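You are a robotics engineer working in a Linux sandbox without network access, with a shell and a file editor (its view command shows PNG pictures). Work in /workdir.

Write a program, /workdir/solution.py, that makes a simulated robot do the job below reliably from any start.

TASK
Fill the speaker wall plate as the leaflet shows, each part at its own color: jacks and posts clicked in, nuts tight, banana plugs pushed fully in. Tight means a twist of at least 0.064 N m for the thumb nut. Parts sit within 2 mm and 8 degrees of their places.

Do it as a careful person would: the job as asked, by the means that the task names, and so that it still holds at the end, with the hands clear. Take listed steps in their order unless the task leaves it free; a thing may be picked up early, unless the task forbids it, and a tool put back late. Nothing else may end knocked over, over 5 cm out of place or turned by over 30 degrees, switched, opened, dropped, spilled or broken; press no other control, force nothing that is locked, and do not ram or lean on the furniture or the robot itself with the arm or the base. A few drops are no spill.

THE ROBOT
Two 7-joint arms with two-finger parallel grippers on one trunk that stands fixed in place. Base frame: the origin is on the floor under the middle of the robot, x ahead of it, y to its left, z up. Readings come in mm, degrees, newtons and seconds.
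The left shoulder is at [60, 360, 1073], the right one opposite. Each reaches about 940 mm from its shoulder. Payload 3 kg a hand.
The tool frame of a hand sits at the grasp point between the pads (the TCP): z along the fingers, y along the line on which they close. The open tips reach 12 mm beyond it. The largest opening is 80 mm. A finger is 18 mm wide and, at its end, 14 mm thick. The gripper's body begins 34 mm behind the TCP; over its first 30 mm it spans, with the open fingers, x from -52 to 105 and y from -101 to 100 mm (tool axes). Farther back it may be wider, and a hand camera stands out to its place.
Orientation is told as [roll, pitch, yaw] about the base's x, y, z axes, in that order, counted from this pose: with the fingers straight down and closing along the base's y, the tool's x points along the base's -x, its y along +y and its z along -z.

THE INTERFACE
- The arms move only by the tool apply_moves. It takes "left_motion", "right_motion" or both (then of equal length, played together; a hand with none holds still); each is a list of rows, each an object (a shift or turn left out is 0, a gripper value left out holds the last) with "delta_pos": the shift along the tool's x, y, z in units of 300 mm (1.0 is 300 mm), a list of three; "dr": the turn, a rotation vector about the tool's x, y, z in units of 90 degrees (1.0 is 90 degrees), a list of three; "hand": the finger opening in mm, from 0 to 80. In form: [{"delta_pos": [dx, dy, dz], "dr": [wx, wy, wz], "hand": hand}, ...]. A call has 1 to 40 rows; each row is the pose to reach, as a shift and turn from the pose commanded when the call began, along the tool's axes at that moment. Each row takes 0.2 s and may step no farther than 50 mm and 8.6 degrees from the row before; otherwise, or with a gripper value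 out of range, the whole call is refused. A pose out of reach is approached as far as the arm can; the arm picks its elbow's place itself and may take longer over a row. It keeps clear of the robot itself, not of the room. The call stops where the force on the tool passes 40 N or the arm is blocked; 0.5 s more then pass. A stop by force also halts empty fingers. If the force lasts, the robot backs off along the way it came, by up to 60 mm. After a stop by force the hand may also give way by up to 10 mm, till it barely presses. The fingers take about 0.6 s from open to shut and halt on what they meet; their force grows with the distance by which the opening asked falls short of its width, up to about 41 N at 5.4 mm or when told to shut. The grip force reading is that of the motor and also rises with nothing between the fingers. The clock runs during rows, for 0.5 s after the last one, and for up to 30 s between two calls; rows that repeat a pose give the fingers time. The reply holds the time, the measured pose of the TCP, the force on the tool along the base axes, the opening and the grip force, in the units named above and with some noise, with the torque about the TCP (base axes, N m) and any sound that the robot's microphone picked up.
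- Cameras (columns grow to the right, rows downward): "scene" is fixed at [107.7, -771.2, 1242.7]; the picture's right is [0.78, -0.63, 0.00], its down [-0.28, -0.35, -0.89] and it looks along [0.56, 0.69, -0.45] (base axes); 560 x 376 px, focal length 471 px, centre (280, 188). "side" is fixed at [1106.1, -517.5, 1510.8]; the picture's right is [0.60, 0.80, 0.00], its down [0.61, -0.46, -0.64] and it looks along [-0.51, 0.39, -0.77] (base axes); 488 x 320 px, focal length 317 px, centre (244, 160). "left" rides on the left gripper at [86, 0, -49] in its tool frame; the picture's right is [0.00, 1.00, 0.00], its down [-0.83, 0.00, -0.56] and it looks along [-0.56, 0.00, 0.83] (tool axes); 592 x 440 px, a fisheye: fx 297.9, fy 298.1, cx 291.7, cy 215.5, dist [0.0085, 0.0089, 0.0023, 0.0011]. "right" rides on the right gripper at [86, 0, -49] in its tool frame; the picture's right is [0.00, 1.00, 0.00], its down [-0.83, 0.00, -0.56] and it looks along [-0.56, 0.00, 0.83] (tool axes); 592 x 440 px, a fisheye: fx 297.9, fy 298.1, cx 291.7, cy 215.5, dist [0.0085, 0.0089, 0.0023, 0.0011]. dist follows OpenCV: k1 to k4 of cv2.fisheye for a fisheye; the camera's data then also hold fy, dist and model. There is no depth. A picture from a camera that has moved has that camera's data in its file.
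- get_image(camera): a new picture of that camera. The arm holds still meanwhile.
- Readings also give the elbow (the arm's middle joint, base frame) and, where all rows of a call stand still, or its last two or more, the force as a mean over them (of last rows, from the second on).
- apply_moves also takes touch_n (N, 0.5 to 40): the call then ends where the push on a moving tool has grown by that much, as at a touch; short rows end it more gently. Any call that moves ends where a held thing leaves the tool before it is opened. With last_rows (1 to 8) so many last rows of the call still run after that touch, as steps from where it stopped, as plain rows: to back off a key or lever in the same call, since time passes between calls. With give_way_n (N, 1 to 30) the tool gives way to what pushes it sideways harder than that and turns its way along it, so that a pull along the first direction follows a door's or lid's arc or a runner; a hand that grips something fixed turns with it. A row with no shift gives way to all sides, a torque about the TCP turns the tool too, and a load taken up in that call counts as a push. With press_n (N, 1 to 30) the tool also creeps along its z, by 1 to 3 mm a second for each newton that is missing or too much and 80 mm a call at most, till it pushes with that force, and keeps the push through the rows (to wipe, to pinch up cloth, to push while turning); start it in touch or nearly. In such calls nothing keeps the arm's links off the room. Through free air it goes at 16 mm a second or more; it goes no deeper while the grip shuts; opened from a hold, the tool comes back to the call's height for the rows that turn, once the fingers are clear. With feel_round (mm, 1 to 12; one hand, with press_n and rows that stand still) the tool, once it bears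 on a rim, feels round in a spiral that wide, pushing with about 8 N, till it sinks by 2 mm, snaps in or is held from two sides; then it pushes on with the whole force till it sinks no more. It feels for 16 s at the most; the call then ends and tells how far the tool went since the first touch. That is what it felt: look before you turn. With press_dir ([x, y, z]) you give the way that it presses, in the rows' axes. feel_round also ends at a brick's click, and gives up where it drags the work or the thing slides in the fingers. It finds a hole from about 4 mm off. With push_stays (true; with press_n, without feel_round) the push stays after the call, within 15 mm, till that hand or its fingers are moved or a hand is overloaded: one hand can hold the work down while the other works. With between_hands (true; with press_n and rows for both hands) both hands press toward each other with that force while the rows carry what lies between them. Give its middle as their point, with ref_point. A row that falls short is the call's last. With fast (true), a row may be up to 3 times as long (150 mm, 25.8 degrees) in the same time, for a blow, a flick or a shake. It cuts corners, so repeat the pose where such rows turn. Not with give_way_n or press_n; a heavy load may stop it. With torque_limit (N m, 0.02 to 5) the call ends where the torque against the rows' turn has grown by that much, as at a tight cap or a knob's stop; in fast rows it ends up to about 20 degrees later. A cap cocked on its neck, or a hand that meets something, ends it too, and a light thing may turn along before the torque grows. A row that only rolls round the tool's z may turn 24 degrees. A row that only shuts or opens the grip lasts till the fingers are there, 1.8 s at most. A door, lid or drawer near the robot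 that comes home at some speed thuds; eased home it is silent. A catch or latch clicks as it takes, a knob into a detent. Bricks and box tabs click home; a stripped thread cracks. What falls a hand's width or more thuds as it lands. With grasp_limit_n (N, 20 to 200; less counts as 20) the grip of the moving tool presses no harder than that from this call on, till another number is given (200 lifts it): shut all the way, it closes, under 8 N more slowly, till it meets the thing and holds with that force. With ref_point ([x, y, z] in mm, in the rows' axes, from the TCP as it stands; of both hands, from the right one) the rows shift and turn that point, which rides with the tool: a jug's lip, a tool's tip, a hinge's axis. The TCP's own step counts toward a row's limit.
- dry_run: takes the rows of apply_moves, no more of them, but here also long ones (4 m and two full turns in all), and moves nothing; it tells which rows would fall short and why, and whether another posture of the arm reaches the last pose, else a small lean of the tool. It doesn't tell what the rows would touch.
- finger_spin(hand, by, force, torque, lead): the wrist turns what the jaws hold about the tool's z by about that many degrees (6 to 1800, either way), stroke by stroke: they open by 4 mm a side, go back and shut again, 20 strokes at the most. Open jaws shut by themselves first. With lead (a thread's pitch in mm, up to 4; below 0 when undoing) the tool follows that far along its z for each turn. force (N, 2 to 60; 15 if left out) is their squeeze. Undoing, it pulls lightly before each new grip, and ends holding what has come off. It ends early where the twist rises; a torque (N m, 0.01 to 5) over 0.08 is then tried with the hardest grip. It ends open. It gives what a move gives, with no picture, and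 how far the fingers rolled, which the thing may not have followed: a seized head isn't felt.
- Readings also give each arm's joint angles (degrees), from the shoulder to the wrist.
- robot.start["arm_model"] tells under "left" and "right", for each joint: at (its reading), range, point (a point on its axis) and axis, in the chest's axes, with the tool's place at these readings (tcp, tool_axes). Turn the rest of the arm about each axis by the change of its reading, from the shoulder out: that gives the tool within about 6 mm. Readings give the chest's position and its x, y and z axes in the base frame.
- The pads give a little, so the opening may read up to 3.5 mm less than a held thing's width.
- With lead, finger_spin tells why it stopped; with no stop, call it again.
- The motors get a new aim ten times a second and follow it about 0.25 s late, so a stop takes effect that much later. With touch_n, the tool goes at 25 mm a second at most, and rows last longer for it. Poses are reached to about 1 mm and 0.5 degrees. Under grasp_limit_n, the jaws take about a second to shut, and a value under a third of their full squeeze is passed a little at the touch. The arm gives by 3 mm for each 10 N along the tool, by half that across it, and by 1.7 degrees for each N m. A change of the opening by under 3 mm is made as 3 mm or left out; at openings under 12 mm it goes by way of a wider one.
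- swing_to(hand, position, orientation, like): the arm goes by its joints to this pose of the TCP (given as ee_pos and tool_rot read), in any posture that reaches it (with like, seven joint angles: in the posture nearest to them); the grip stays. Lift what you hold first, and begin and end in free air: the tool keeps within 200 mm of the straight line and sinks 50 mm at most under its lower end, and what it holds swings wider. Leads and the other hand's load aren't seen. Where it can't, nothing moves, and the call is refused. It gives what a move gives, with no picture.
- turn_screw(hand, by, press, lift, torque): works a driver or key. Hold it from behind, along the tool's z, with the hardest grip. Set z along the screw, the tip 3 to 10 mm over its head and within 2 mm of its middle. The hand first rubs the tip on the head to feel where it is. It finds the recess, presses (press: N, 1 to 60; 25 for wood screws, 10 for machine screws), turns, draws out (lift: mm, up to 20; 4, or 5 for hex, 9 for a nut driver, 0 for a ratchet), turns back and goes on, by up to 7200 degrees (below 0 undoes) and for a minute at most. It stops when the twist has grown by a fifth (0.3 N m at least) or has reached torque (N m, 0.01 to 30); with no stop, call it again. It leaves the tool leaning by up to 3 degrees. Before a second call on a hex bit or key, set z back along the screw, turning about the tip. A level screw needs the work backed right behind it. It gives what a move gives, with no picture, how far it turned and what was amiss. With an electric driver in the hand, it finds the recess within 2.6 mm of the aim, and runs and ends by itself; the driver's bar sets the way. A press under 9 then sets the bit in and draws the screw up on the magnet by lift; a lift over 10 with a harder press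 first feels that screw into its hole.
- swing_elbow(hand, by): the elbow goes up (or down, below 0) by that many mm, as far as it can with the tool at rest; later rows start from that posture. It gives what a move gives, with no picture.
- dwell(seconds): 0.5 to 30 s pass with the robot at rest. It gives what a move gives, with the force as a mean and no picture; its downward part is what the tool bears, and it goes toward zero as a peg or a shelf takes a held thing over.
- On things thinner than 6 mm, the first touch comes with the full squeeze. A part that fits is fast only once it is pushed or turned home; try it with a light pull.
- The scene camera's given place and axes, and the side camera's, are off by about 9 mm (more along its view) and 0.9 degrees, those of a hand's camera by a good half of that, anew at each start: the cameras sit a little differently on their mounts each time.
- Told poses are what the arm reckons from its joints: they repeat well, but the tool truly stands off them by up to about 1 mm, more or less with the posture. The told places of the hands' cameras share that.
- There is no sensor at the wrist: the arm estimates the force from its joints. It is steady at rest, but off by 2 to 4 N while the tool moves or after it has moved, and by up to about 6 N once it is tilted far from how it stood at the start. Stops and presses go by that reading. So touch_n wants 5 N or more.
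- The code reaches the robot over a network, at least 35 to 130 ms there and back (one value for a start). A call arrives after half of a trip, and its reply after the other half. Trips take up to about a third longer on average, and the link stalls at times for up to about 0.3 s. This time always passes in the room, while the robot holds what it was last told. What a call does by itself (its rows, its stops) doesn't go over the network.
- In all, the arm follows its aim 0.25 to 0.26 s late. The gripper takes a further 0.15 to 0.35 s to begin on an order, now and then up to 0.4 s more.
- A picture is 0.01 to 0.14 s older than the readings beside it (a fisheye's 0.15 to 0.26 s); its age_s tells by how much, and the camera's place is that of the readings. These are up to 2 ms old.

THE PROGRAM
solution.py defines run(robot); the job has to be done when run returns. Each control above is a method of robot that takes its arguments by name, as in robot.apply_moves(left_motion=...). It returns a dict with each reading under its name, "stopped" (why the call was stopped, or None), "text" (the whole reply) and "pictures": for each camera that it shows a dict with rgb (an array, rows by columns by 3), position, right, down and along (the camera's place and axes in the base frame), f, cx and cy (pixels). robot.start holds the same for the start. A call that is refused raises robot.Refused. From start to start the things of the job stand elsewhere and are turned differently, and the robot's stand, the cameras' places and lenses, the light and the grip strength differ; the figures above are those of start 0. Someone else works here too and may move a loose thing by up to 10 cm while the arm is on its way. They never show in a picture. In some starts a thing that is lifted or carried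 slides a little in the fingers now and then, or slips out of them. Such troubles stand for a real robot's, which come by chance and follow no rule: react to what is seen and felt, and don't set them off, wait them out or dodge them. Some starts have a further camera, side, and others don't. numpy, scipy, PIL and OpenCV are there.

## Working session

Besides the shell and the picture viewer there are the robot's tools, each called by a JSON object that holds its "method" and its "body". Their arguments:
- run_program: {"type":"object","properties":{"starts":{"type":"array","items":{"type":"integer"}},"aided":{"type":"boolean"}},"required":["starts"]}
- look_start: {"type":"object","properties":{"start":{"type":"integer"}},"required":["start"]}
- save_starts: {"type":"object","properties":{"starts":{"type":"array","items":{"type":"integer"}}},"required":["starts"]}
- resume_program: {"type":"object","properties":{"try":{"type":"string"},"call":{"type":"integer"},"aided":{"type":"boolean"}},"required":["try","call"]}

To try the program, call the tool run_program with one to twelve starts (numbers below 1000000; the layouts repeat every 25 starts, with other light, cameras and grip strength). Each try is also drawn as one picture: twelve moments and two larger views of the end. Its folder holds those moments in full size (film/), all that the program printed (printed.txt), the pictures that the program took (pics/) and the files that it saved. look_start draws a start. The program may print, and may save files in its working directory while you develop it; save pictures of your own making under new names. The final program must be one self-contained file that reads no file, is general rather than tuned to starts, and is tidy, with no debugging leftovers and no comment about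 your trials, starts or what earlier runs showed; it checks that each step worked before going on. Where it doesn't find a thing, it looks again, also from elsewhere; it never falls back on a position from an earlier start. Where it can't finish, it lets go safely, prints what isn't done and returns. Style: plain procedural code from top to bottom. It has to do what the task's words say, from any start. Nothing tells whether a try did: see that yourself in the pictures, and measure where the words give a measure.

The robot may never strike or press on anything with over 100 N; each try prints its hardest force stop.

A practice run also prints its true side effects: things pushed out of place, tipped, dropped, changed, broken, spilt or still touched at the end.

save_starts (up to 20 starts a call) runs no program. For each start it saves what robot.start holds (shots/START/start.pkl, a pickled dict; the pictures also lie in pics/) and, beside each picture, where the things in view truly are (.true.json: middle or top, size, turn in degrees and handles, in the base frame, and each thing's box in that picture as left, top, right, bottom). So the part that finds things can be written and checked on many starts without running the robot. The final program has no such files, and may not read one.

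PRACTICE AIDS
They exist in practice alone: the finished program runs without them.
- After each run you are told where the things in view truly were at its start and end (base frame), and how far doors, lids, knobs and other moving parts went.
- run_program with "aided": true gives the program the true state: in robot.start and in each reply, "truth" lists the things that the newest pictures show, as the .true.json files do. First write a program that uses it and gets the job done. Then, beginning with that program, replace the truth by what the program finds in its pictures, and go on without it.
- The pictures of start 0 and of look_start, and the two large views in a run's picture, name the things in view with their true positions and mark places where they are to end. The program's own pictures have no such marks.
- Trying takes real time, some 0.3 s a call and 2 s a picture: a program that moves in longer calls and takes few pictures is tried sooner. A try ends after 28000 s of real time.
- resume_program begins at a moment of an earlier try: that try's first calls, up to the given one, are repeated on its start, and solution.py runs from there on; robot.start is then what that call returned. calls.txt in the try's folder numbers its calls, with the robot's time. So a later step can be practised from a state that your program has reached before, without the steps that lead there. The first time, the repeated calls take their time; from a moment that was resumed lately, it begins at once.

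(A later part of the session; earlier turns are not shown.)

```bash
cd /workdir && wc -l src/* && cat src/10_base* src/15_hand* src/20_sight*
```

```text
  215 src/10_base.py
   32 src/15_hand.py
  233 src/20_sight.py
   63 src/30_plate.py
  236 src/40_parts.py
  195 src/50_arms.py
  159 src/55_survey.py
  201 src/60_plan.py
  140 src/70_handle.py
  221 src/80_fit.py
   93 src/90_run.py
 1788 total
"""Fills a speaker wall plate: jacks, bushings, binding posts, thumb nuts, banana plugs.

Lengths are in mm, angles in degrees, forces in N. A pose is a point p and a matrix R
whose columns are the axes, both in the robot's base frame.
"""
import functools
import heapq
import itertools
import math
import re
from types import SimpleNamespace as Record

import cv2
import numpy as np
from scipy import ndimage
from scipy.optimize import least_squares
from scipy.spatial.transform import Rotation

# ------------------------------------------------------------------ geometry

X, Y, Z = np.eye(3)
EYE = np.eye(3)
DOWN = np.diag([-1.0, 1.0, -1.0])
norm = np.linalg.norm
cv2.setNumThreads(1)


def unit(v):
    return v / np.sqrt((v * v).sum(-1, keepdims=True) + 1e-24)


def cross(a, b):
    return a[..., [1, 2, 0]] * b[..., [2, 0, 1]] - a[..., [2, 0, 1]] * b[..., [1, 2, 0]]


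def turn(vector):
    """The matrix of a rotation vector."""
    return cv2.Rodrigues(np.radians(vector, dtype=float))[0]


def turn_of(R):
    """The rotation vector of a matrix."""
    return Rotation.from_matrix(R).as_rotvec(degrees=True)


def turn_between(R, other_R):
    return math.degrees(math.acos(max(-1, min(1, (np.vdot(R, other_R) - 1) / 2))))


def axes_from(x, z):
    z = unit(z)
    x = unit(x - z * (x @ z))
    return np.array([x, cross(z, x), z]).T


def heading(v):
    return math.degrees(math.atan2(v[1], v[0]))


def wrap(angle):
    return (angle + 180) % 360 - 180


def level(v):
    return v * [1, 1, 0]


def angle_between(a, b):
    return math.degrees(math.acos(max(-1, min(1, a @ b / math.sqrt((a @ a) * (b @ b))))))


# ------------------------------------------------------------------ the things of the job

OTHER, WHITE, BLACK, RED, GOLD, GREEN, PURPLE, BLUE, WOOD, LIT_WOOD, INK, HOLE, SHINE, TABLE = range(14)
NAMES = {WHITE: "white", BLACK: "black", RED: "red", GREEN: "green", PURPLE: "purple", BLUE: "blue"}


def box(z0, z1, half_x, half_y, colour=OTHER, x=0.0, y=0.0):
    return Record(round=False, colour=colour, centre=np.array([x, y, (z0 + z1) / 2]),
                  half=np.array([half_x, half_y, (z1 - z0) / 2]))


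def rod(z0, z1, radius, colour=OTHER, x=0.0, y=0.0):
    solid = box(z0, z1, radius, radius, colour, x, y)
    solid.round = True
    return solid


def body(solids, p, R):
    return Record(solids=solids, p=np.array(p, float), R=R)


# The kit, in its own frame: the origin is on the table under the middle of the plate.
PLATE_TOP = 44.5
JACK_HOLES = [(0, 0), (33, 0), (-33, 0)]
POST_HOLES = [(24, -52), (-24, -52), (24, 52), (-24, 52)]
PLATE = [box(38, PLATE_TOP, 57, 81.5, WHITE, 4)]
MARKS = ([rod(PLATE_TOP, PLATE_TOP + 0.02, 14.25, INK, x, y) for x, y in POST_HOLES]
         + [rod(PLATE_TOP, PLATE_TOP + 0.04, 12.05, WHITE, x, y) for x, y in POST_HOLES]
         + [box(PLATE_TOP, PLATE_TOP + 0.02, 6.9, 2.9, INK, x, y)
            for x, _ in JACK_HOLES for y in (-16, 16)])
OPENINGS = ([rod(PLATE_TOP, PLATE_TOP + 0.06, 7.1, HOLE, x, y) for x, y in POST_HOLES]
            + [box(PLATE_TOP, PLATE_TOP + 0.06, 8.3, 7.4, HOLE, x, y) for x, y in JACK_HOLES])
CRADLE = [box(0, 10, 66, 115, WOOD, 4), box(10, 38, 66, 14.5, WOOD, 4, 83.5), box(10, 38, 66, 14.5, WOOD, 4, -83.5)]
RACKS = {"bushing": box(0, 9, 16.3, 95, WOOD, -85.6, 250), "post": box(0, 19.3, 16.3, 95, WOOD, -10.4, 250),
         "jack": box(0, 11, 18.4, 75, WOOD, 64.3, 230), "plug": box(0, 19.3, 16.3, 95, WOOD, 24.4, -250)}
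SLOTS = {"bushing": [(-85.6, 181 + 46 * i) for i in range(4)], "post": [(-10.6, 181 + 46 * i) for i in range(4)],
         "jack": [(64.3, 182.5 + 47.5 * i) for i in range(3)], "plug": [(24.4, -181 - 46 * i) for i in range(4)]}
RACK_HOLES = ([rod(9, 9.06, 7.5, HOLE, *slot) for slot in SLOTS["bushing"]]
              + [rod(19.3, 19.36, 4.3, HOLE, *slot) for slot in SLOTS["post"]]
              + [box(11, 11.06, 9.3, 8.4, HOLE, *slot) for slot in SLOTS["jack"]])
RACK_TOPS = [box(2 * rack.half[2], 2 * rack.half[2] + 0.03, *rack.half[:2], LIT_WOOD, *rack.centre[:2])
             for rack in RACKS.values()]
FIXTURES = PLATE + CRADLE + list(RACKS.values())


def jack_shape(colour):
    solids = [box(-17, 0, 8.05, 7.1, colour), box(0, 7.9, 10.4, 9.1, colour)]
    if colour == BLUE:
        return solids + [box(7.9, 7.95, 3.7, 5.5, HOLE)]
    return solids + [rod(7.9, 16.2, 4.1, WHITE) if colour == GREEN else rod(7.9, 16, 3.6, GOLD)]


def post_shape(colour):
    return [rod(-21.6, 0, 3.4, GOLD), rod(0, 9.2, 8.6, colour), rod(9.2, 22.5, 3.8, GOLD), rod(22.5, 22.55, 2.2, HOLE)]


def bushing_shape(colour):
    return [rod(-6.2, 0, 6.2, colour), rod(0, 7.8, 10.65, colour), rod(7.8, 7.85, 3.9, HOLE)]


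def nut_shape(colour):
    return [rod(0, 15.8, 8.75, colour), rod(15.8, 16.5, 8.6, SHINE), rod(16.5, 16.55, 3.6, HOLE)]


def plug_shape(colour):
    return [rod(-19, 0, 2, GOLD), rod(0, 5, 5, GOLD), rod(5, 32, 6.2, colour)]


# The kinds of parts, in the leaflet's order. A part's origin lies on its axis, at the shoulder on which
# it rests when it is home, and z points to its top.
#   tilts: how it can rest on the table.     in_rack: the origin's height when it stands in its rack.
#   neck, waist: fingers hold it above the neck to put it in, and below the waist to hand it over.
#   seat: the origin's height over the plate when it is home. Counted from there, it meets its opening
#   at entry, is safely in at inside, and slides down to rest without force.
KINDS = {
    "jack": Record(shape=jack_shape, tilts=(0, 84, 180), in_rack=17.2, neck=4, waist=-1,
                   seat=0, entry=17.5, inside=11, rest=6.3),
    "bushing": Record(shape=bushing_shape, tilts=(0, 56, 90, 180), in_rack=9, neck=1.5, waist=-0.5,
                      seat=0, entry=6.2, inside=3.5, rest=0),
    "post": Record(shape=post_shape, tilts=(90,), in_rack=22, neck=11.3, waist=9,
                   seat=8.4, entry=22, inside=15, rest=2),
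    "nut": Record(shape=nut_shape, tilts=(0, 90, 180), in_rack=None, neck=7, waist=6,
                  seat=17.9, entry=13.5, inside=7, rest=3),
    "plug": Record(shape=plug_shape, tilts=(90,), in_rack=20, neck=17, waist=15,
                   seat=35, entry=19, inside=10, rest=0),
}


def skin(solid, spacing):
    """Points all over a solid's surface."""
    steps = [np.linspace(-1, 1, 2 * math.ceil(half / spacing) + 1) for half in solid.half]
    points = np.array([point for point in itertools.product(*steps) if max(map(abs, point)) == 1])
    if solid.round:
        points[:, :2] = unit(points[:, :2]) * np.abs(points[:, :2]).max(1, keepdims=True)
    return solid.centre + points * solid.half


@functools.lru_cache(None)
def model_of(kind, colour):
    solids = KINDS[kind].shape(colour)
    return Record(kind=kind, colour=colour, solids=solids, skin=np.vstack([skin(solid, 2) for solid in solids]))


def part_at(kind, colour, p, R):
    return placed(model_of(kind, colour), p, R)


def placed(thing, p, R):
    return Record(**{**vars(thing), "p": np.array(p, float), "R": R})


def carried(thing, p, R):
    """A thing whose pose is given in the frame p, R, with its pose in the base frame."""
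    return placed(thing, p + R @ thing.p, R @ thing.R)


def relative(thing, p, R):
    """A thing with its pose in the frame p, R."""
    return placed(thing, (thing.p - p) @ R, R.T @ thing.R)


def overhang(solids, up):
    """How far the solids reach below their origin, given the way up in their frame."""
    return max(solid.half[2] * abs(up[2]) - solid.centre @ up
               + (solid.half[0] * norm(up[:2]) if solid.round else solid.half[:2] @ np.abs(up[:2]))
               for solid in solids)


def middle_of(part):
    """The middle of the part's widest solid."""
    return part.p + part.R @ max(part.solids, key=lambda solid: solid.half.prod()).centre


def distance_to(thing, points):
    """How far each point is from the thing; below 0 inside it."""
    local = (points - thing.p) @ thing.R
    nearest = np.full(len(points), np.inf)
    for solid in thing.solids:
        offset = np.abs(local - solid.centre)
        if solid.round:
            offset[:, :2] = np.hypot(offset[:, 0], offset[:, 1])[:, None] * [1, 0] - [0, 1e3]
        beyond = offset - solid.half
        nearest = np.minimum(nearest, norm(np.maximum(beyond, 0), axis=1) + np.minimum(beyond.max(1), 0))
    return nearest


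# ------------------------------------------------------------------ the hand's shape

TIP = 12.3  # how far the finger tips reach beyond the tool point
PAD = 9  # half the width of a finger
WRIST = 207  # how far the wrist lies behind the tool point
PALM = [box(-115, -35, 26, 101), box(-84, -44, 13, 17, x=-40), box(-85, -44, 18, 14, x=95),
        box(-125, -80, 35, 14, x=60), rod(-260, -105, 48), rod(-290, -150, 62, x=-30)]
FINGER = [box(-6.5, TIP, PAD, 7, y=7), box(-20, -6.5, 10, 10, y=12), box(-35, -20, 10.5, 13, y=18)]
PALM_POINTS = np.vstack([skin(solid, 13 if solid.half.max() < 110 and not solid.round else 30) for solid in PALM])
FINGER_POINTS = np.vstack([skin(solid, spacing) for solid, spacing in zip(FINGER, (3.5, 7, 7))])


def hand_shape(opening):
    return PALM + [Record(**{**vars(solid), "centre": (solid.centre + opening / 2 * Y) * [1, side, 1]})
                   for solid in FINGER for side in (1, -1)]


def clearance(p, R, opening, things, floor):
    """How much room the hand has to spare in this pose, among the things and over the floor."""
    finger = FINGER_POINTS + opening / 2 * Y
    room = np.inf
    for points, needed in ((np.vstack([finger, finger * [1, -1, 1]]), 0.8), (PALM_POINTS, 4)):
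        points = points @ R.T + p
        low, high = points.min(0) - 50, points.max(0) + 50
        gaps = [distance_to(thing, points).min() for thing in things
                if not hasattr(thing, "kind") or ((thing.p > low) & (thing.p < high)).all()]
        room = min(room, min(gaps, default=np.inf) - needed)
        if points[:, 2].min() < floor + needed:
            return -math.inf
    return room


# ------------------------------------------------------------------ cameras

def view_of(picture, correction=np.zeros(6)):
    """A picture with its camera's pose, corrected by a shift and a turn in the camera's axes."""
    axes = np.stack([picture["right"], picture["down"], picture["along"]], 1).astype(float)
    view = Record(rgb=np.ascontiguousarray(picture["rgb"]), dist=picture.get("dist"),
                  focal=np.array([picture["f"], picture.get("fy", picture["f"])]),
                  centre=np.array([picture["cx"], picture["cy"]]) - 0.5,
                  told=(np.array(picture["position"], float), Rotation.from_matrix(axes).as_matrix()),
                  screens=[], tints=None)
    view.smooth = np.uint16(200 * cv2.GaussianBlur(np.sqrt(view.rgb.astype(np.float32) * 255 + 500), (0, 0), 0.6))
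    return corrected(view, correction)


def corrected(view, correction):
    eye, axes = view.told
    return Record(**{**vars(view), "eye": eye + axes @ correction[:3], "axes": axes @ turn(correction[3:])})


def project(view, points):
    x, y, z = np.moveaxis((points - view.eye) @ view.axes, -1, 0)
    if view.dist is None:
        scale = 1 / np.maximum(z, 1e-3)
    else:
        r = np.hypot(x, y) + 1e-9
        angle = np.arctan2(r, z)
        scale = angle * np.polyval([*view.dist[::-1], 1], angle * angle) / r
    return np.stack([x * scale, y * scale], -1) * view.focal + view.centre


def sample(image, pixels, how=cv2.INTER_LINEAR):
    """The image's values at a grid of pixel positions."""
    return cv2.remap(image, pixels.astype(np.float32), None, how)


def trace(eye, rays, thing, shrink=0.0):
    """For each ray: at what multiple of its length it first meets the thing, and on which colour."""
    eye, rays = (eye - thing.p) @ thing.R, thing.R.T @ rays.T + 1e-9
    depth, colour = np.full(rays.shape[1], np.inf), np.zeros(rays.shape[1], int)
    flat = rays[0] ** 2 + rays[1] ** 2
    for solid in thing.solids:
        start, half = eye - solid.centre, solid.half - shrink
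        if half[2] <= 0:
            continue
        middle, span = -start[:, None] / rays, half[:, None] / np.abs(rays)
        if solid.round:
            closest = -(start[0] * rays[0] + start[1] * rays[1]) / flat
            square = closest ** 2 - (start[0] ** 2 + start[1] ** 2 - half[0] ** 2) / flat
            middle[:2], span[:2] = closest, np.sign(square) * np.sqrt(np.abs(square))
        enter, leave = (middle - span).max(0), (middle + span).min(0)
        hit = (enter < leave) & (enter > 0) & (enter < depth)
        depth[hit], colour[hit] = enter[hit], solid.colour
    return depth, colour


def in_sight(view, points, screens=()):
    """Which points the view shows: inside its picture, and behind neither a hand nor the screens."""
    flat = points.reshape(-1, 3)
    pixels, size = project(view, flat), np.array(view.rgb.shape[1::-1])
    seen = ((pixels > 4) & (pixels < size - 5)).all(1)
    if view.dist is not None:
        seen &= norm(pixels - view.centre, axis=1) < 0.525 * size[0]
    for screen in [*view.screens, *screens]:
        seen[seen] = trace(view.eye, flat[seen] - view.eye, screen, 0.15)[0] > 1
    return seen.reshape(points.shape[:-1])


def level_grid(centre, half_x, half_y, cell, R=EYE):
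    """Points on a level plane: rows run along x, columns along y."""
    xs, ys = (np.arange(-round(half / cell), round(half / cell) + 1) * cell for half in (half_x, half_y))
    return centre + xs[:, None, None] * R[:, 0] + ys[None, :, None] * R[:, 1]


# ------------------------------------------------------------------ colours

def ramp(values, none, full):
    return np.clip((values - none) / (full - none), 0, 1)


def chroma(rgb):
    logs = np.log(rgb + 12)
    return logs - logs.mean(-1, keepdims=True)


def balance(view, kit):
    """What white and the table look like to this camera, from a view of the plate."""
    def median(points, screens):
        return np.median(sample(view.rgb, project(view, points))[in_sight(view, points, screens)], 0)

    white = median(level_grid(kit.p + PLATE_TOP * Z, 50, 78, 4, kit.R), [])
    table = median(level_grid(kit.p, 130, 180, 6, kit.R), [body(FIXTURES, kit.p, kit.R)])
    return np.r_[white / white.mean(), chroma(table * white.mean() / white)]


def tint(view, light):
    """Gives the view a map for each colour: how well each pixel shows it, from 0 to 1."""
    rgb = (cv2.GaussianBlur(view.rgb.astype(np.float32), (0, 0), 0.7) / light[:3]).astype(np.float32)
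    hue, rich, bright = cv2.split(cv2.cvtColor(rgb + 5, cv2.COLOR_RGB2HSV))

    def shade(middle, width, least):
        return ramp(np.abs(wrap(hue - middle)), width + 9, width) * ramp(rich, least - 0.12, least) * ramp(bright, 16, 32)

    maps = np.zeros((TABLE + 1, *hue.shape), np.float32)
    table_hue = cv2.cvtColor(np.exp(light[None, None, 3:]).astype(np.float32), cv2.COLOR_RGB2HSV)[0, 0]
    maps[BLUE] = shade(219, 14, 0.57 if abs(table_hue[0] - 219) > 30 else max(0.5, table_hue[1] + 0.24))
    maps[TABLE] = ramp(norm(chroma(rgb) - light[3:], axis=2), 0.22, 0.12) * ramp(bright, 22, 42) * (1 - maps[BLUE])
    maps[RED] = shade(2, 12, 0.5)
    maps[GREEN] = shade(135, 28, 0.38)
    maps[PURPLE] = shade(268, 20, 0.4)
    maps[GOLD] = shade(43, 15, 0.33) * ramp(bright, 25, 55)
    maps[WOOD] = shade(40, 12, 0.18) * ramp(rich + bright / 1100, 0.8, 0.68)
    maps[LIT_WOOD] = maps[WOOD] * ramp(bright, 70, 110)
    maps[WHITE] = ramp(rich, 0.24, 0.14) * ramp(bright, 70, 130)
    maps[SHINE] = np.maximum(maps[GOLD], ramp(rich, 0.5, 0.3) * ramp(rgb[..., 0], 200, 235))
    coloured = maps[[TABLE, RED, GREEN, PURPLE, BLUE]].max(0)
    maps[BLACK] = ramp(bright, 120, 80) * (1 - np.maximum(coloured, maps[GOLD] * ramp(bright, 45, 80)))
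    maps[HOLE] = ramp(bright, 150, 80) * (1 - maps[[GREEN, PURPLE, BLUE]].max(0))
    maps[INK] = ramp(rgb.min(2), 250, 60)
    view.tints = np.uint8(maps * 255 + 0.5)
    return view


def tints_at(view, pixels):
    return np.stack([sample(tint, pixels) for tint in view.tints]) / np.float32(255)


# ------------------------------------------------------------------ fitting shapes to edges

def outline(thing, eye, spacing=1.5):
    """Points on the thing's edges and contours as seen from the eye, with their tangents."""
    eye = (eye - thing.p) @ thing.R
    points, tangents = [], []

    def line(middle, axis, half):
        count = int(min(2 * half / spacing, 16))
        steps = (np.arange(count) - (count - 1) / 2) * 1.8 * half / max(count, 1)
        points.append(middle + steps[:, None] * EYE[axis])
        tangents.append(np.tile(EYE[axis], (count, 1)))

    for solid in thing.solids:
        centre, half = solid.centre, solid.half
        levels = (1, -1) if half[2] > 0.1 else (1,)
        if solid.round:
            count = int(np.clip(2 * np.pi * half[0] / spacing, 10, 32))
            angles = np.arange(count) * 2 * np.pi / count
            spokes = np.stack([np.cos(angles), np.sin(angles), 0 * angles], 1)
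            for side in levels:
                points.append(centre + half[0] * spokes + side * half[2] * Z)
                tangents.append(cross(Z, spokes))
            away = level(eye - centre)
            aside = math.degrees(math.acos(min(1, half[0] / (norm(away) + 1e-9))))
            for side in (1, -1):
                line(centre + half[0] * turn(side * aside * Z) @ unit(away), 2, half[2])
        else:
            for i in (1, -1):
                for j in levels:
                    line(centre + half * [0, i, j], 0, half[0])
                    line(centre + half * [i, 0, j], 1, half[1])
                    line(centre + half * [i, j, 0], 2, half[2])
    return np.vstack(points), np.vstack(tangents)


def find_edges(view, thing, reach, screens=()):
    """Searches the picture across each visible edge of the thing, up to reach pixels either way.

    Gives the edge points in the thing's frame, the pixels found for them, the directions
    across the edges, and how clear each edge is (0 to 1).
    """
    local, tangents = outline(thing, view.eye)
    points, tangents = local @ thing.R.T + thing.p, tangents @ thing.R.T
    seen = in_sight(view, points, [thing, *screens])
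    local, points, tangents = local[seen], points[seen], tangents[seen]
    if not len(points):
        return local, np.zeros((0, 2)), np.zeros((0, 2)), np.zeros(0)
    rays = points - view.eye
    aside = 0.2 * unit(cross(tangents, rays))
    before, after = (trace(view.eye, rays + side * aside, thing)[1] for side in (-1, 1))
    pixels = project(view, points)
    along = unit(project(view, points + 0.1 * tangents) - pixels)
    across = project(view, points + aside) - pixels
    across = unit(across - along * (across * along).sum(1, keepdims=True))

    steps = np.arange(-reach - 2, reach + 2.01, 0.25)
    lines = pixels[:, None] + steps[:, None] * across[:, None]
    rows = np.arange(len(lines))
    slope = norm(ndimage.gaussian_filter1d(sample(view.smooth, lines, cv2.INTER_CUBIC) / 50, 2, 1, 1), axis=2)
    tints = tints_at(view, lines)
    change = 12 * ndimage.gaussian_filter1d(tints[after, rows] - tints[before, rows], 4, 1, 1)
    fitting = np.where((before == after)[:, None], 0.3, np.clip(change, 0, 1))
    merit = np.minimum(slope / 25, 1.5) * fitting * np.exp(-0.5 * (steps / reach) ** 2)
    peak = np.zeros(slope.shape, bool)
    peak[:, 4:-4] = ((slope >= np.roll(slope, 1, 1)) & (slope > np.roll(slope, -1, 1)))[:, 4:-4]
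    best = np.clip((merit * peak).argmax(1), 1, len(steps) - 2)
    left, top, right = (slope[rows, best + i] for i in (-1, 0, 1))
    offset = steps[best] + 0.125 * np.clip((left - right) / (left - 2 * top + right - 1e-9), -1, 1)
    return local, pixels + offset[:, None] * across, across, np.minimum(3 * (merit * peak)[rows, best], 1)


def edge_errors(view, p, R, edges):
    local, pixels, across, clearness = edges
    return ((project(view, local @ R.T + p) - pixels) * across).sum(1) * clearness


def settle(thing, views, spread, reaches=(4, 3, 2, 1.5), screens=(), frame=EYE):
    """The thing, moved until its edges lie on those in the views.

    spread tells how far it may plausibly shift along, and turn about, the frame's axes.
    The result's match is the share of its edges that were found where they belong.
    """
    spread = np.array(spread, float)

    def moved(x):
        step = x * spread
        return thing.p + frame @ step[:3], turn(frame @ step[3:]) @ thing.R

    def errors(x):
        p, R = moved(x)
        return np.concatenate([edge_errors(view, p, R, found) for view, found in zip(views, edges)])

    def softened(x):
        e = errors(x) / (0.3 * reach)
        return np.r_[1.5 * x, np.sign(e) * np.sqrt(np.log1p(e * e))]

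    x = np.zeros(6)
    for reach in reaches:
        edges = [find_edges(view, body(thing.solids, *moved(x)), reach, screens) for view in views]
        x = least_squares(softened, x, max_nfev=8).x
    clearness = np.concatenate([found[3] for found in edges])
    close = np.abs(errors(x)) < 0.8 * clearness
    p, R = moved(x)
    return Record(**{**vars(thing), "p": p, "R": R, "match": (clearness * close).sum() / max(len(close), 20)})
```

```bash
cd /workdir && cat src/50_arms* src/55_survey*
```

```text
# ------------------------------------------------------------------ moving the arms

CRUISE = 180  # the tool point's height over the table on its way
LONGEST_STRETCH = 717
WIDEST_TWIST = 175
STIFFNESS = 2.0  # N for each mm that the aim lies beyond a blocked tool


class Setback(Exception):
    """A step did not work out. The message tells what was seen or felt."""


def take_readings(job, reply):
    job.sounds += re.findall("snap|pop", reply["text"].partition("heard")[2])
    for arm in job.arms:
        if arm.name + "_ee_pos" in reply:
            arm.p = np.array(reply[arm.name + "_ee_pos"], float)
            arm.R = Rotation.from_euler("xyz", reply[arm.name + "_tool_rot"], degrees=True).as_matrix() @ DOWN
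            arm.opening = reply[arm.name + "_opening"]
            arm.force = np.array(reply[arm.name + "_contact_force"], float)
            arm.torque = np.array(reply[arm.name + "_torque"], float)
    job.reply = reply if "clock" in reply and "left_ee_pos" in reply else job.reply  #D


def call(job, control, **arguments):
    reply = getattr(job.robot, control)(**arguments)
    job.calls += 1  #D
    take_readings(job, reply)
    return reply


def twist_of(arm, p, R):
    """How far the wrist has to twist for this pose."""
    return wrap(heading((R[1, 1] - R[0, 0], -R[1, 0] - R[0, 1])) - heading(p - WRIST * R[:, 2] - arm.shoulder))


def attitude(arm, p, R):
    """The tool's lean from the vertical, and its yaw as the wrist gets to it."""
    lean = unit(cross(-Z, R[:, 2])) * angle_between(-Z, R[:, 2])
    return lean, heading(p - WRIST * R[:, 2] - arm.shoulder) + twist_of(arm, p, R)


def oriented(yaw, lean=(0, 0, 0)):
    return turn(lean) @ turn(yaw * Z) @ DOWN


def stretch(arm, p, R):
    """How far the arm is stretched out in this pose."""
    wrist = p - WRIST * R[:, 2] - arm.shoulder
    along = wrist @ R[:, 2]
    return math.hypot(math.sqrt(max(0, wrist @ wrist - along ** 2)) - 88, along)


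def strain(arm, p, R):
    """How awkward the pose, and the way down to it, is for the arm; infinite beyond its reach."""
    longest = max(stretch(arm, p, R), stretch(arm, p + 140 * Z, R))
    twist = abs(twist_of(arm, p, R))
    if longest > LONGEST_STRETCH or twist > WIDEST_TWIST:
        return math.inf
    return (0.12 * max(0, longest - 680) + 2 * max(0, longest - 708)
            + 0.01 * twist + 0.05 * max(0, twist - 110) + 0.5 * max(0, twist - 145))


def glide(arm, start, end, step=45.0):
    """Poses from start to end, turning the way round that the wrist can."""
    (lean, yaw), (last_lean, last_yaw) = attitude(arm, *start), attitude(arm, *end)
    count = math.ceil(max(norm(end[0] - start[0]) / step, (norm(last_lean - lean) + abs(last_yaw - yaw)) / 8, 0.1))
    return [(start[0] + (end[0] - start[0]) * t, oriented(yaw + (last_yaw - yaw) * t, lean + (last_lean - lean) * t))
            for t in np.arange(1, count + 1) / count]


def rows_for(arm, path, opening=None):
    p0, R0 = arm.aim
    rows, last = [], np.zeros(3)
    for p, R in path:
        spin = turn_of(R0.T @ R)
        last = spin * (1 - 360 / norm(spin)) if norm(spin - last) > 180 else spin
        rows.append({"delta_pos": ((p - p0) @ R0 / 300).tolist(), "dr": (last / 90).tolist()})
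        if opening is not None:
            rows[-1]["hand"] = float(np.clip(opening, 0, 80))
    return rows


def play(job, arm, path, opening=None, **limits):
    """Sends the tool through the poses. Tells whether it was stopped on the way."""
    for first in range(0, len(path), 30):
        piece = path[first:first + 30]
        reply = call(job, "apply_moves", **{arm.name + "_motion": rows_for(arm, piece, opening)}, **limits)
        note_move(job, arm, piece, opening, limits)  #D
        arm.parked = False
        if reply["stopped"] or "press_n" in limits or "out of reach" in reply["text"]:
            nearest = min([arm.aim, *piece], key=lambda pose: norm(pose[0] - arm.p))[1]
            arm.aim = arm.p, nearest if turn_between(nearest, arm.R) < 1.2 else arm.R
            return True
        arm.aim = piece[-1]
    return False


def fly(job, arm, corners, opening=None, step=45.0):
    """Moves the tool through free air by way of the corners, and checks that it arrives."""
    path = []
    for start, end in zip([arm.aim, *corners], corners):
        if norm(end[0] - start[0]) > 0.5 or turn_between(end[1], start[1]) > 0.5 or end is corners[-1]:
            path += glide(arm, start, end, step) + [end]
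    stopped = play(job, arm, path, opening)
    p, R = arm.aim
    off, askew = arm.p - p, turn_of(arm.R @ R.T)
    arrived = not stopped and norm(off) < 5 and norm(askew) < 2.5
    trust = 0.5 if arrived else 1
    arm.aim = p + trust * off, turn(trust * askew) @ R
    if not arrived:
        check_hold(job, arm)
        raise Setback(f"the {arm.name} arm did not get to {np.round(corners[-1][0])}")


def route(job, arm, p, R):
    """The corners of a way to the pose that leads over everything and keeps in front of the leaflet."""
    def raised(point):
        return point + max(0, job.kit.p[2] + CRUISE - point[2]) * Z

    def in_front(point):
        return raised(point) - max(0, (point - job.kit.p) @ job.kit.R[:, 0] - 120) * job.kit.R[:, 0]

    p0, R0 = arm.aim
    if norm(level(p - p0)) < 25 and turn_between(R, R0) < 30:
        return [(p, R)]
    return [(raised(p0), R0), (in_front(p0), R0), (in_front(p), R), (raised(p), R), (p, R)]


def travel(job, arm, p, R, opening=None):
    fly(job, arm, route(job, arm, p, R), opening)


def can_travel(job, arm, p, R):
    """Whether the arm gets to the pose, once the other one is out of its way."""
    park(job, other(job, arm))
    corners = route(job, arm, p, R)
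    path = [pose for start, end in zip([arm.aim, *corners], corners) for pose in glide(arm, start, end, 200)[::-4][::-1]]
    reply = job.robot.dry_run(**{arm.name + "_motion": rows_for(arm, path)})
    job.calls += 1  #D
    if "would fall short" in reply["text"]: note(job, "dry", reply["text"][:300])  #D
    return "would fall short" not in reply["text"]


def home_in(job, arm, p, R):
    """Brings the tool to a pose close by, and corrects what the joints' friction leaves."""
    for higher in (1.5, 1, 0.5, 0):
        fly(job, arm, [(p + higher * Z, R)], step=20)
        if norm(level(arm.p - p)) < 0.4:
            break


def shift(job, arm, offset, step=20.0, opening=None, **limits):
    """Moves the tool by an offset. Tells whether it was stopped."""
    p, R = arm.aim
    return play(job, arm, glide(arm, arm.aim, (p + offset, R), step), opening, **limits)


def grip(job, arm, opening, force=200):
    play(job, arm, [arm.aim], opening, grasp_limit_n=force)


def giving(arm, p, R, depth):
    """The aim that makes a tool which is blocked at p, R push straight down, depth times the arm's stiffness."""
    outward = unit(level(p - arm.shoulder))
    return p - depth * (Z + 0.3 * outward), turn(0.05 * depth * cross(Z, outward)) @ R


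def push(job, arm, way, force):
    """Pushes straight down with this force on something that may yield by way, then lets up."""
    p, R = arm.aim
    full = force / STIFFNESS
    path = [giving(arm, p - max(0, depth - full) * Z, R, min(depth, full))
            for depth in np.arange(1.5, way + full + 1.5, 1.5)]
    if not play(job, arm, path + path[-1:], touch_n=force + 4):
        play(job, arm, glide(arm, arm.aim, (arm.p, R), 5))


def park(job, arm):
    if not arm.parked:
        side = np.sign(arm.shoulder[1])
        travel(job, arm, np.array([380, 490 * side, job.kit.p[2] + 260]), oriented(0))
        arm.parked = True


def other(job, arm):
    return next(each for each in job.arms if each is not arm)


def check_hold(job, arm):
    if arm.held and arm.opening < 3:
        kind, arm.held, job.stale = arm.held.kind, None, True
        raise Setback(f"the {kind} is no longer between the fingers")


# ------------------------------------------------------------------ looking over the bench

# Places for the tool, in the kit's frame: x, y, height and the wrist's twist.
PLATE_STATIONS = [(0, 0, 190, 0), (10, 0, 170, 70), (10, 0, 170, -70), (25, 0, 125, 0)]
BENCH_STATIONS = {
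    "right": [(-130, -20, 150, 0), (-130, -190, 150, 0), (-130, -350, 150, 0), (-10, -350, 150, 0),
              (-10, -190, 150, 0), (100, -190, 160, -30), (100, -340, 160, 20), (110, -20, 160, -20)],
    "left": [(-130, 140, 150, 0), (-130, 300, 150, 0), (-20, 310, 150, 0), (-10, 170, 150, 0),
             (100, 130, 160, 30), (110, 300, 160, 0), (115, 230, 190, 40)],
}
BENCH = np.array([[-300, -435], [290, 400]])


def hand_body(arm):
    return body(hand_shape(arm.opening), arm.p, arm.R)


def look(job, arm):
    picture = call(job, "get_image", camera=arm.name)["pictures"][arm.name]
    view = tint(view_of(picture, arm.correction), arm.light)
    view.arm, view.screens = arm, [hand_body(each) for each in job.arms if each is arm or not each.parked]
    note_view(job, arm, picture, view)  #D
    return view


def visit(job, arm, station, opening=0):
    """Takes the arm as near to a station as it gets without strain."""
    p = job.kit.p + job.kit.R @ station[:3]
    R = oriented(heading(p - arm.shoulder) + station[3])
    while stretch(arm, p, R) > 695:
        p = p - 5 * unit(level(p - arm.shoulder))
    park(job, other(job, arm))
    fly(job, arm, [(p, R)] if arm.aim[0][2] > job.kit.p[2] + 115 else route(job, arm, p, R), opening)


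def find_plate(job):
    """Finds the plate roughly: in the first pictures, else with the hands' cameras from other places."""
    patterns = {yaw: plate_pattern(yaw, 3) for yaw in range(-24, 25, 6)}
    views = [view_of(picture) for picture in job.robot.start["pictures"].values()]
    left, right = job.arms
    for arm, x, y in ((right, 450, -250), (left, 450, 250), (right, 600, -150), (left, 600, 150), (None, 0, 0)):
        score, p, yaw = max((match_plate(view, 600 * X, 450, range(680, 801, 12), patterns, 3) for view in views),
                            key=lambda match: match[0])
        note(job, "plate", score, p, yaw)  #D
        if score > 0.55:
            job.kit = body(FIXTURES, p, turn(yaw * Z))
            return
        if arm:
            fly(job, arm, [(np.array([x, y, 1080.0]), oriented(0))], 0)
            views = [look(job, arm)]
    raise Setback("the plate is not to be seen")


def sight_plate(job, view):
    """The pose of the plate's marks in a close view, or None."""
    yaw = heading(job.kit.R[:, 0])
    patterns = {yaw + off: plate_pattern(yaw + off, 1.5) for off in (-4, 0, 4)}
    score, p, yaw = match_plate(view, job.kit.p, 75 if job.table is None else 24,
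                                job.kit.p[2] + np.arange(-42, 43, 6) * (1 if job.table is None else 0.3), patterns, 1.5)
    if score < 0.4:
        return None
    marks = fit_marks(view, body([], p, turn(yaw * Z)), screens=job.fitted)
    note(job, "sight", score, marks.match, marks.p)  #D
    return marks if marks.match > 0.55 else None


def feel_table(job, arm):
    """The table's height, from a touch on the plate between two of its holes."""
    p = job.kit.p + job.kit.R @ [0, -52, PLATE_TOP + TIP]
    travel(job, arm, p + 16 * Z, job.kit.R @ DOWN, 0)
    if not shift(job, arm, -30 * Z, 1.5, touch_n=6):
        raise Setback("the fingers did not meet the plate")
    height = arm.p[2] - TIP - PLATE_TOP
    shift(job, arm, 30 * Z)
    return height


def read_colours(views, kit):
    """Which colour goes into which hole, by the marks printed beside the holes."""
    def shade(points):
        points = kit.p + (points + PLATE_TOP * Z) @ kit.R.T
        rgb = [sample(view.rgb, project(view, points[None]))[0][in_sight(view, points)] / view.arm.light[:3]
               for view in views]
        return chroma(np.vstack(rgb)).mean(0)

    ring = 13.1 * np.array([turn(angle * Z) @ X for angle in range(0, 360, 10)])
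    redness = [shade(ring + [x, y, 0]) @ [1, -0.5, -0.5] for x, y in POST_HOLES]
    shades = [shade(np.array([[x + dx, y + dy, 0] for dx in (-4, 0, 4) for dy in (-16, 16)])) for x, y in JACK_HOLES]
    hues = {GREEN: [-1, 1.6, -0.6], PURPLE: [0.4, -1.5, 1.1], BLUE: [-1.4, 0, 1.4]}
    jacks = max(itertools.permutations(hues), key=lambda order: sum(s @ hues[c] for s, c in zip(shades, order)))
    return jacks, [RED if red > np.median(redness) else BLACK for red in redness]


def measure_plate(job):
    """Looks at the plate from all sides with both hands, to place it and to correct their cameras."""
    sightings = []
    for arm in job.arms[::-1]:
        for station in PLATE_STATIONS:
            if station is PLATE_STATIONS[-1] and job.table is None and sightings:
                job.table = feel_table(job, arm)
            visit(job, arm, station)
            view = look(job, arm)
            marks = sight_plate(job, view)
            if marks:
                sightings.append((arm.name, view, marks))
                job.kit, corrections = calibrate(sightings, job.table)
        views = [corrected(view, corrections[name]) for name, view, _ in sightings if name == arm.name]
        if len(views) < 2 or job.table is None:
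            raise Setback(f"the {arm.name} camera did not make out the plate")
        arm.light = np.median([balance(view, job.kit) for view in views], 0)
    for arm in job.arms:
        arm.correction = corrections[arm.name]
        note(job, "calibrated", arm.name, job.kit.p, heading(job.kit.R[:, 0]), arm.correction, arm.light)  #D
    return [tint(corrected(view, view.arm.correction), view.arm.light) for _, view, _ in sightings]


def scenery(job, without=None, near=None):
    """Everything on the table, or of the parts only those near a place."""
    parts = [part for part in job.fitted + job.loose
             if part is not without and (near is None or norm(part.p - near) < 110)]
    return [body(FIXTURES + MARKS + OPENINGS + RACK_HOLES + RACK_TOPS, job.kit.p, job.kit.R), *job.bulky, *parts]


def wanted(job):
    return sorted({(goal.kind, goal.colour) for goal in job.goals})


def survey(job, views=()):
    """Looks over the whole bench, each time from other places, and lists the loose parts anew."""
    views = list(views)
    aside = job.chance.uniform(-1, 1, 4) * [20, 45, 10, 35] - [20, 0, 0, 0] if job.surveys else np.zeros(4)
    for arm in job.arms:
        for station in BENCH_STATIONS[arm.name] + ([] if views[:1] and not job.surveys else PLATE_STATIONS[1:2]):
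            visit(job, arm, station + aside)
            views.append(look(job, arm))
    job.edges, job.bulky = surroundings(views, job.kit)
    wider = 100 if job.surveys else 0
    low, high = np.maximum(job.edges[0] - 5, BENCH[0] - wider), np.minimum(job.edges[1] + 5, BENCH[1])
    job.loose = []
    job.loose = detect(views, job.kit, scenery(job), low, high, wanted(job))
    job.surveys, job.stale = job.surveys + 1, False
    note_parts(job, "survey", job.loose)  #D


def find_again(job, part, views):
    """The part as close views show it. If it is not where it was, the list of loose parts is put right."""
    middle = ((middle_of(part) - job.kit.p) @ job.kit.R)[:2]
    job.loose = [each for each in job.loose if each is not part]
    for half, kinds in ((16, [(part.kind, part.colour)]), (125, wanted(job))):
        found = [each for each in detect(views, job.kit, scenery(job, near=part.p), middle - half, middle + half, kinds)
                 if each.share + each.match > 0.65
                 and all(distance_to(known, middle_of(each)[None])[0] > 4 for known in job.loose + job.fitted)]
        note_parts(job, "again", found)  #D
        job.loose += found
        if found and half < 20:
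            return found[0]
    raise Setback(f"the {part.kind} is not where it was")
```

```bash
cd /workdir && cat src/60_plan*
```

```text
# ------------------------------------------------------------------ planning grasps

STEEPEST_FIT = 21  # how far the tool may lean while it puts a part in
DETOUR = 32  # the cost of laying a part down on the way, in the scale on which holds are compared


def pad_reach(R, direction):
    """How far the pads of a tool so turned reach beyond the tool point in this direction."""
    x, _, z = direction @ R
    return PAD * abs(x) + max(TIP * z, -6.5 * z)


def tool_turns(part, racked):
    """The ways to turn the tool over a part, each with how far its closing line is from being square to it."""
    axis = part.R[:, 2]
    standing = abs(axis[2]) > 0.9
    facing = heading(part.R[:, 0] if standing and (part.kind == "jack" or axis[2] ** 2 > 0.99) else axis)
    rolls = (0, -10, 10) if standing and part.kind != "jack" and not racked else (0,)
    for swing, lean, roll in itertools.product(range(0, 360, 15 if standing else 10), range(-40, 41, 8), rolls):
        R = turn((facing + swing) * Z) @ turn(lean * Y) @ turn(roll * X) @ DOWN
        closing = np.abs(R[:, 1] @ part.R)
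        yield R, math.degrees(math.acos(min(1, max(closing[:2]) if part.kind == "jack" else norm(closing[:2]))))


def lowest(R, floor):
    """How low the tool point may be over the floor."""
    return floor + 2.2 + pad_reach(R, -Z) + 29 * abs(R[2, 1])


def square_holds(part, floor, racked):
    """Holds across the part's axis: the style, how ill it suits the part, and the tool's pose.

    By the "top", the part can be put in or stood up. By the "foot", it can be handed over.
    """
    kind, axis = KINDS[part.kind], part.R[:, 2]
    for R, across in tool_turns(part, racked):
        slant = angle_between(-R[:, 2], axis)
        if slant < 45 and across < (6 if part.kind == "jack" else 18):
            style, p = "top", part.p + axis * (kind.neck + pad_reach(R, -axis))
        elif slant > 78 and across < 7 and R[:, 0] @ axis < 0.1:
            style, p = "foot", part.p + axis * (kind.waist - pad_reach(R, axis))
        else:
            continue
        yield style, across, p + max(0, lowest(R, floor) - p[2]) * Z, R


def rough_holds(part, floor, racked):
    """Holds in which a lying part can only be laid down elsewhere."""
    heights = (0, 5, 9.8) if part.kind == "jack" else (0,)
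    for R, across in tool_turns(part, racked) if abs(part.R[2, 2]) < 0.9 else ():
        for aside, higher in itertools.product((0, -3.5, 3.5, -7, 7, -12, 12), heights):
            p = level(middle_of(part) + aside * unit(level(R[:, 0]))) + (lowest(R, floor) + higher) * Z
            yield "anyhow", min(across, 90 - across) + abs(aside) + higher, p, R


def between_pads(part, p, R):
    """The tool point that centres the fingers on the part, its width there, and the width to pass over."""
    x, y, z = ((part.skin @ part.R.T + part.p - p) @ R).T
    gripped = (np.abs(x) < PAD - 0.5) & (z < TIP - 2)
    if gripped.sum() < 12:
        return None
    middle = (y[gripped].max() + y[gripped].min()) / 2
    passed = (np.abs(x) < PAD + 1.5) & (z < TIP + 0.9)
    return p + middle * R[:, 1], np.ptp(y[gripped]), 2 * np.abs(y[passed] - middle).max()


def placings(arm, held, p, R, yaws):
    """The tool's poses that bring the held part to p, R or turned by one of the yaws; the easiest first."""
    options = []
    for yaw in yaws:
        tool = turn(yaw * Z) @ R @ held.R.T
        options.append(Record(p=p - tool @ held.p, R=tool, yaw=yaw, cost=strain(arm, p - tool @ held.p, tool)))
    return sorted((option for option in options if option.cost < math.inf), key=lambda option: option.cost)


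def seatings(job, arm, held, seat):
    return placings(arm, held, seat, job.kit.R, (0, 180) if held.kind == "jack" else range(0, 360, 20))


def seat_of(kit, goal):
    return kit.p + kit.R @ [*goal.hole, PLATE_TOP + KINDS[goal.kind].seat]


def open_goals(job, part):
    return [goal for goal in job.goals if (goal.kind, goal.colour) == (part.kind, part.colour)]


def fitting_cost(job, arm, held):
    """How hard it is for the arm to put the part, held so, into one of its holes."""
    return min((option.cost for goal in open_goals(job, held)
                for option in seatings(job, arm, held, seat_of(job.kit, goal))[:1]), default=math.inf)


def in_hand(part, p, R, wide=False):
    """The part's pose in the tool's frame once the pads have squared it. A wide jack is held across its long side."""
    held = relative(part, p, R)
    axis = unit(held.R[:, 2] * [1, 0, 1])
    return placed(held, held.p * [1, 0, 1], axes_from(Y if wide else cross(Y, axis), axis))


def sequel(job, arm, part, style, p, R, known):
    """What can follow on this hold: "fit", "hand over" or "move", and how much work that is."""
    kind = KINDS[part.kind]
    if style == "top":
        wide = part.kind == "jack" and abs(R[:, 1] @ part.R[:, 0]) > 0.7
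        held = in_hand(part, p, R, wide)
        slant = angle_between(-Z, held.R[:, 2])
        key = arm.name, wide, round(held.R[0, 2], 1)
        if key not in known:
            known[key] = fitting_cost(job, arm, held) if slant < STEEPEST_FIT else math.inf
        if known[key] < math.inf:
            return "fit", known[key] + 0.45 * slant + wide
        return "move", 25 + 0.1 * slant if 0 in kind.tilts else math.inf
    if style == "foot":
        taker = other(job, arm)
        if taker.name not in known:
            known[taker.name] = fitting_cost(job, taker, placed(part, (kind.neck + TIP) * Z, DOWN))
        if known[taker.name] < math.inf:
            return "hand over", 10 + known[taker.name]
    return "move", DETOUR


def options_for(job, part, arms, holds):
    """The holds on a part that the arms can reach, each with its cost if nothing is in the way."""
    under = ground(job.kit, middle_of(part))
    on_kit = part.p[2] - overhang(part.solids, part.R[2]) > job.kit.p[2] + under - 3
    known = {}
    for style, skew, p, R in holds(part, job.kit.p[2] + under * on_kit, is_racked(job.kit, part)):
        for arm in arms:
            cost = strain(arm, p, R)
            if cost < math.inf:
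                then, work = sequel(job, arm, part, style, p, R, known)
                cost += work + 0.5 * skew + 0.1 * angle_between(-Z, R[:, 2]) + job.doubt * job.chance.random()
                cost += 200 * max(0, 0.8 - part.share - part.match) + 0.01 * turn_between(R, arm.R)
                yield Record(arm=arm, part=part, style=style, then=then, p=p, R=R, cost=cost, opening=None)


def with_room(job, option):
    """The option with the opening that suits the room around the part, and the cost of a tight fit; or None."""
    centred = between_pads(option.part, option.p, option.R)
    if not centred or centred[2] > 70:
        return None
    p, width, passed = centred
    things = [job.kit] + [part for part in job.fitted + job.loose if part is not option.part]
    fits = []
    for margin, cost in ((2, 6), (3.5, 2), (6, 0)):
        room = clearance(p, option.R, passed + 2 * margin, things, job.kit.p[2])
        if room < 0:
            break
        fits.append((cost + 2.5 * max(0, 2.5 - room), passed + 2 * margin))
    if not fits:
        return None
    cost, opening = min(fits)
    room = min(clearance(p + higher * Z, option.R, opening, job.bulky, 0) for higher in (0, 50, 140))
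    if room < -14:
        return None
    cost += option.cost + 0.5 * max(0, 8 - room) + 4 * max(0, -room)
    cost += 12 * sum(norm(p - tried.p) < 3 and turn_between(option.R, tried.R) < 15 for tried in job.failures)
    return Record(**{**vars(option), "p": p, "width": width, "opening": opening, "cost": cost, "room": room})


def ranked_options(job, parts, arms):
    """The ways in which one of the arms has room to take one of the parts, the easiest first."""
    queue, numbers = [], itertools.count()
    for holds, dearest in ((square_holds, DETOUR), (rough_holds, math.inf)):
        queue += [(option.cost, next(numbers), option) for part in parts
                  for option in options_for(job, part, arms, holds)]
        heapq.heapify(queue)
        while queue and queue[0][0] < dearest:
            option = heapq.heappop(queue)[2]
            if option.opening:
                yield option
            elif option := with_room(job, option):
                heapq.heappush(queue, (option.cost, next(numbers), option))


def first_in_reach(job, options):
    """The first of the options whose pose its arm gets to, or None. Skips the like of those that it doesn't."""
    refused = []
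    for option in options:
        if all(option.arm is not each.arm or turn_between(option.R, each.R) > 12 or norm(option.p - each.p) > 8
               for each in refused):
            if can_travel(job, option.arm, option.p, option.R):
                return option
            refused.append(option)
        if len(refused) > 60:
            break
    return None


def free_spots(job):
    """Places on the bare table in front of the kit that both arms reach; the roomiest first."""
    grid = level_grid(job.kit.p + job.kit.R @ [-140, 30, 0], 60, 240, 12, job.kit.R).reshape(-1, 3)
    local = (grid - job.kit.p) @ job.kit.R
    room = np.min([distance_to(thing, grid + 5 * Z) for thing in scenery(job)]
                  + [local[:, 0] - job.edges[0][0] - 10], 0)
    reach = np.array([max(stretch(arm, point, DOWN) for arm in job.arms) for point in grid])
    merit = np.minimum(room, 60) - 0.5 * np.maximum(reach - 670, 0) - 0.01 * reach
    return grid[np.argsort(-merit - job.doubt * job.chance.random(len(grid)))]
```

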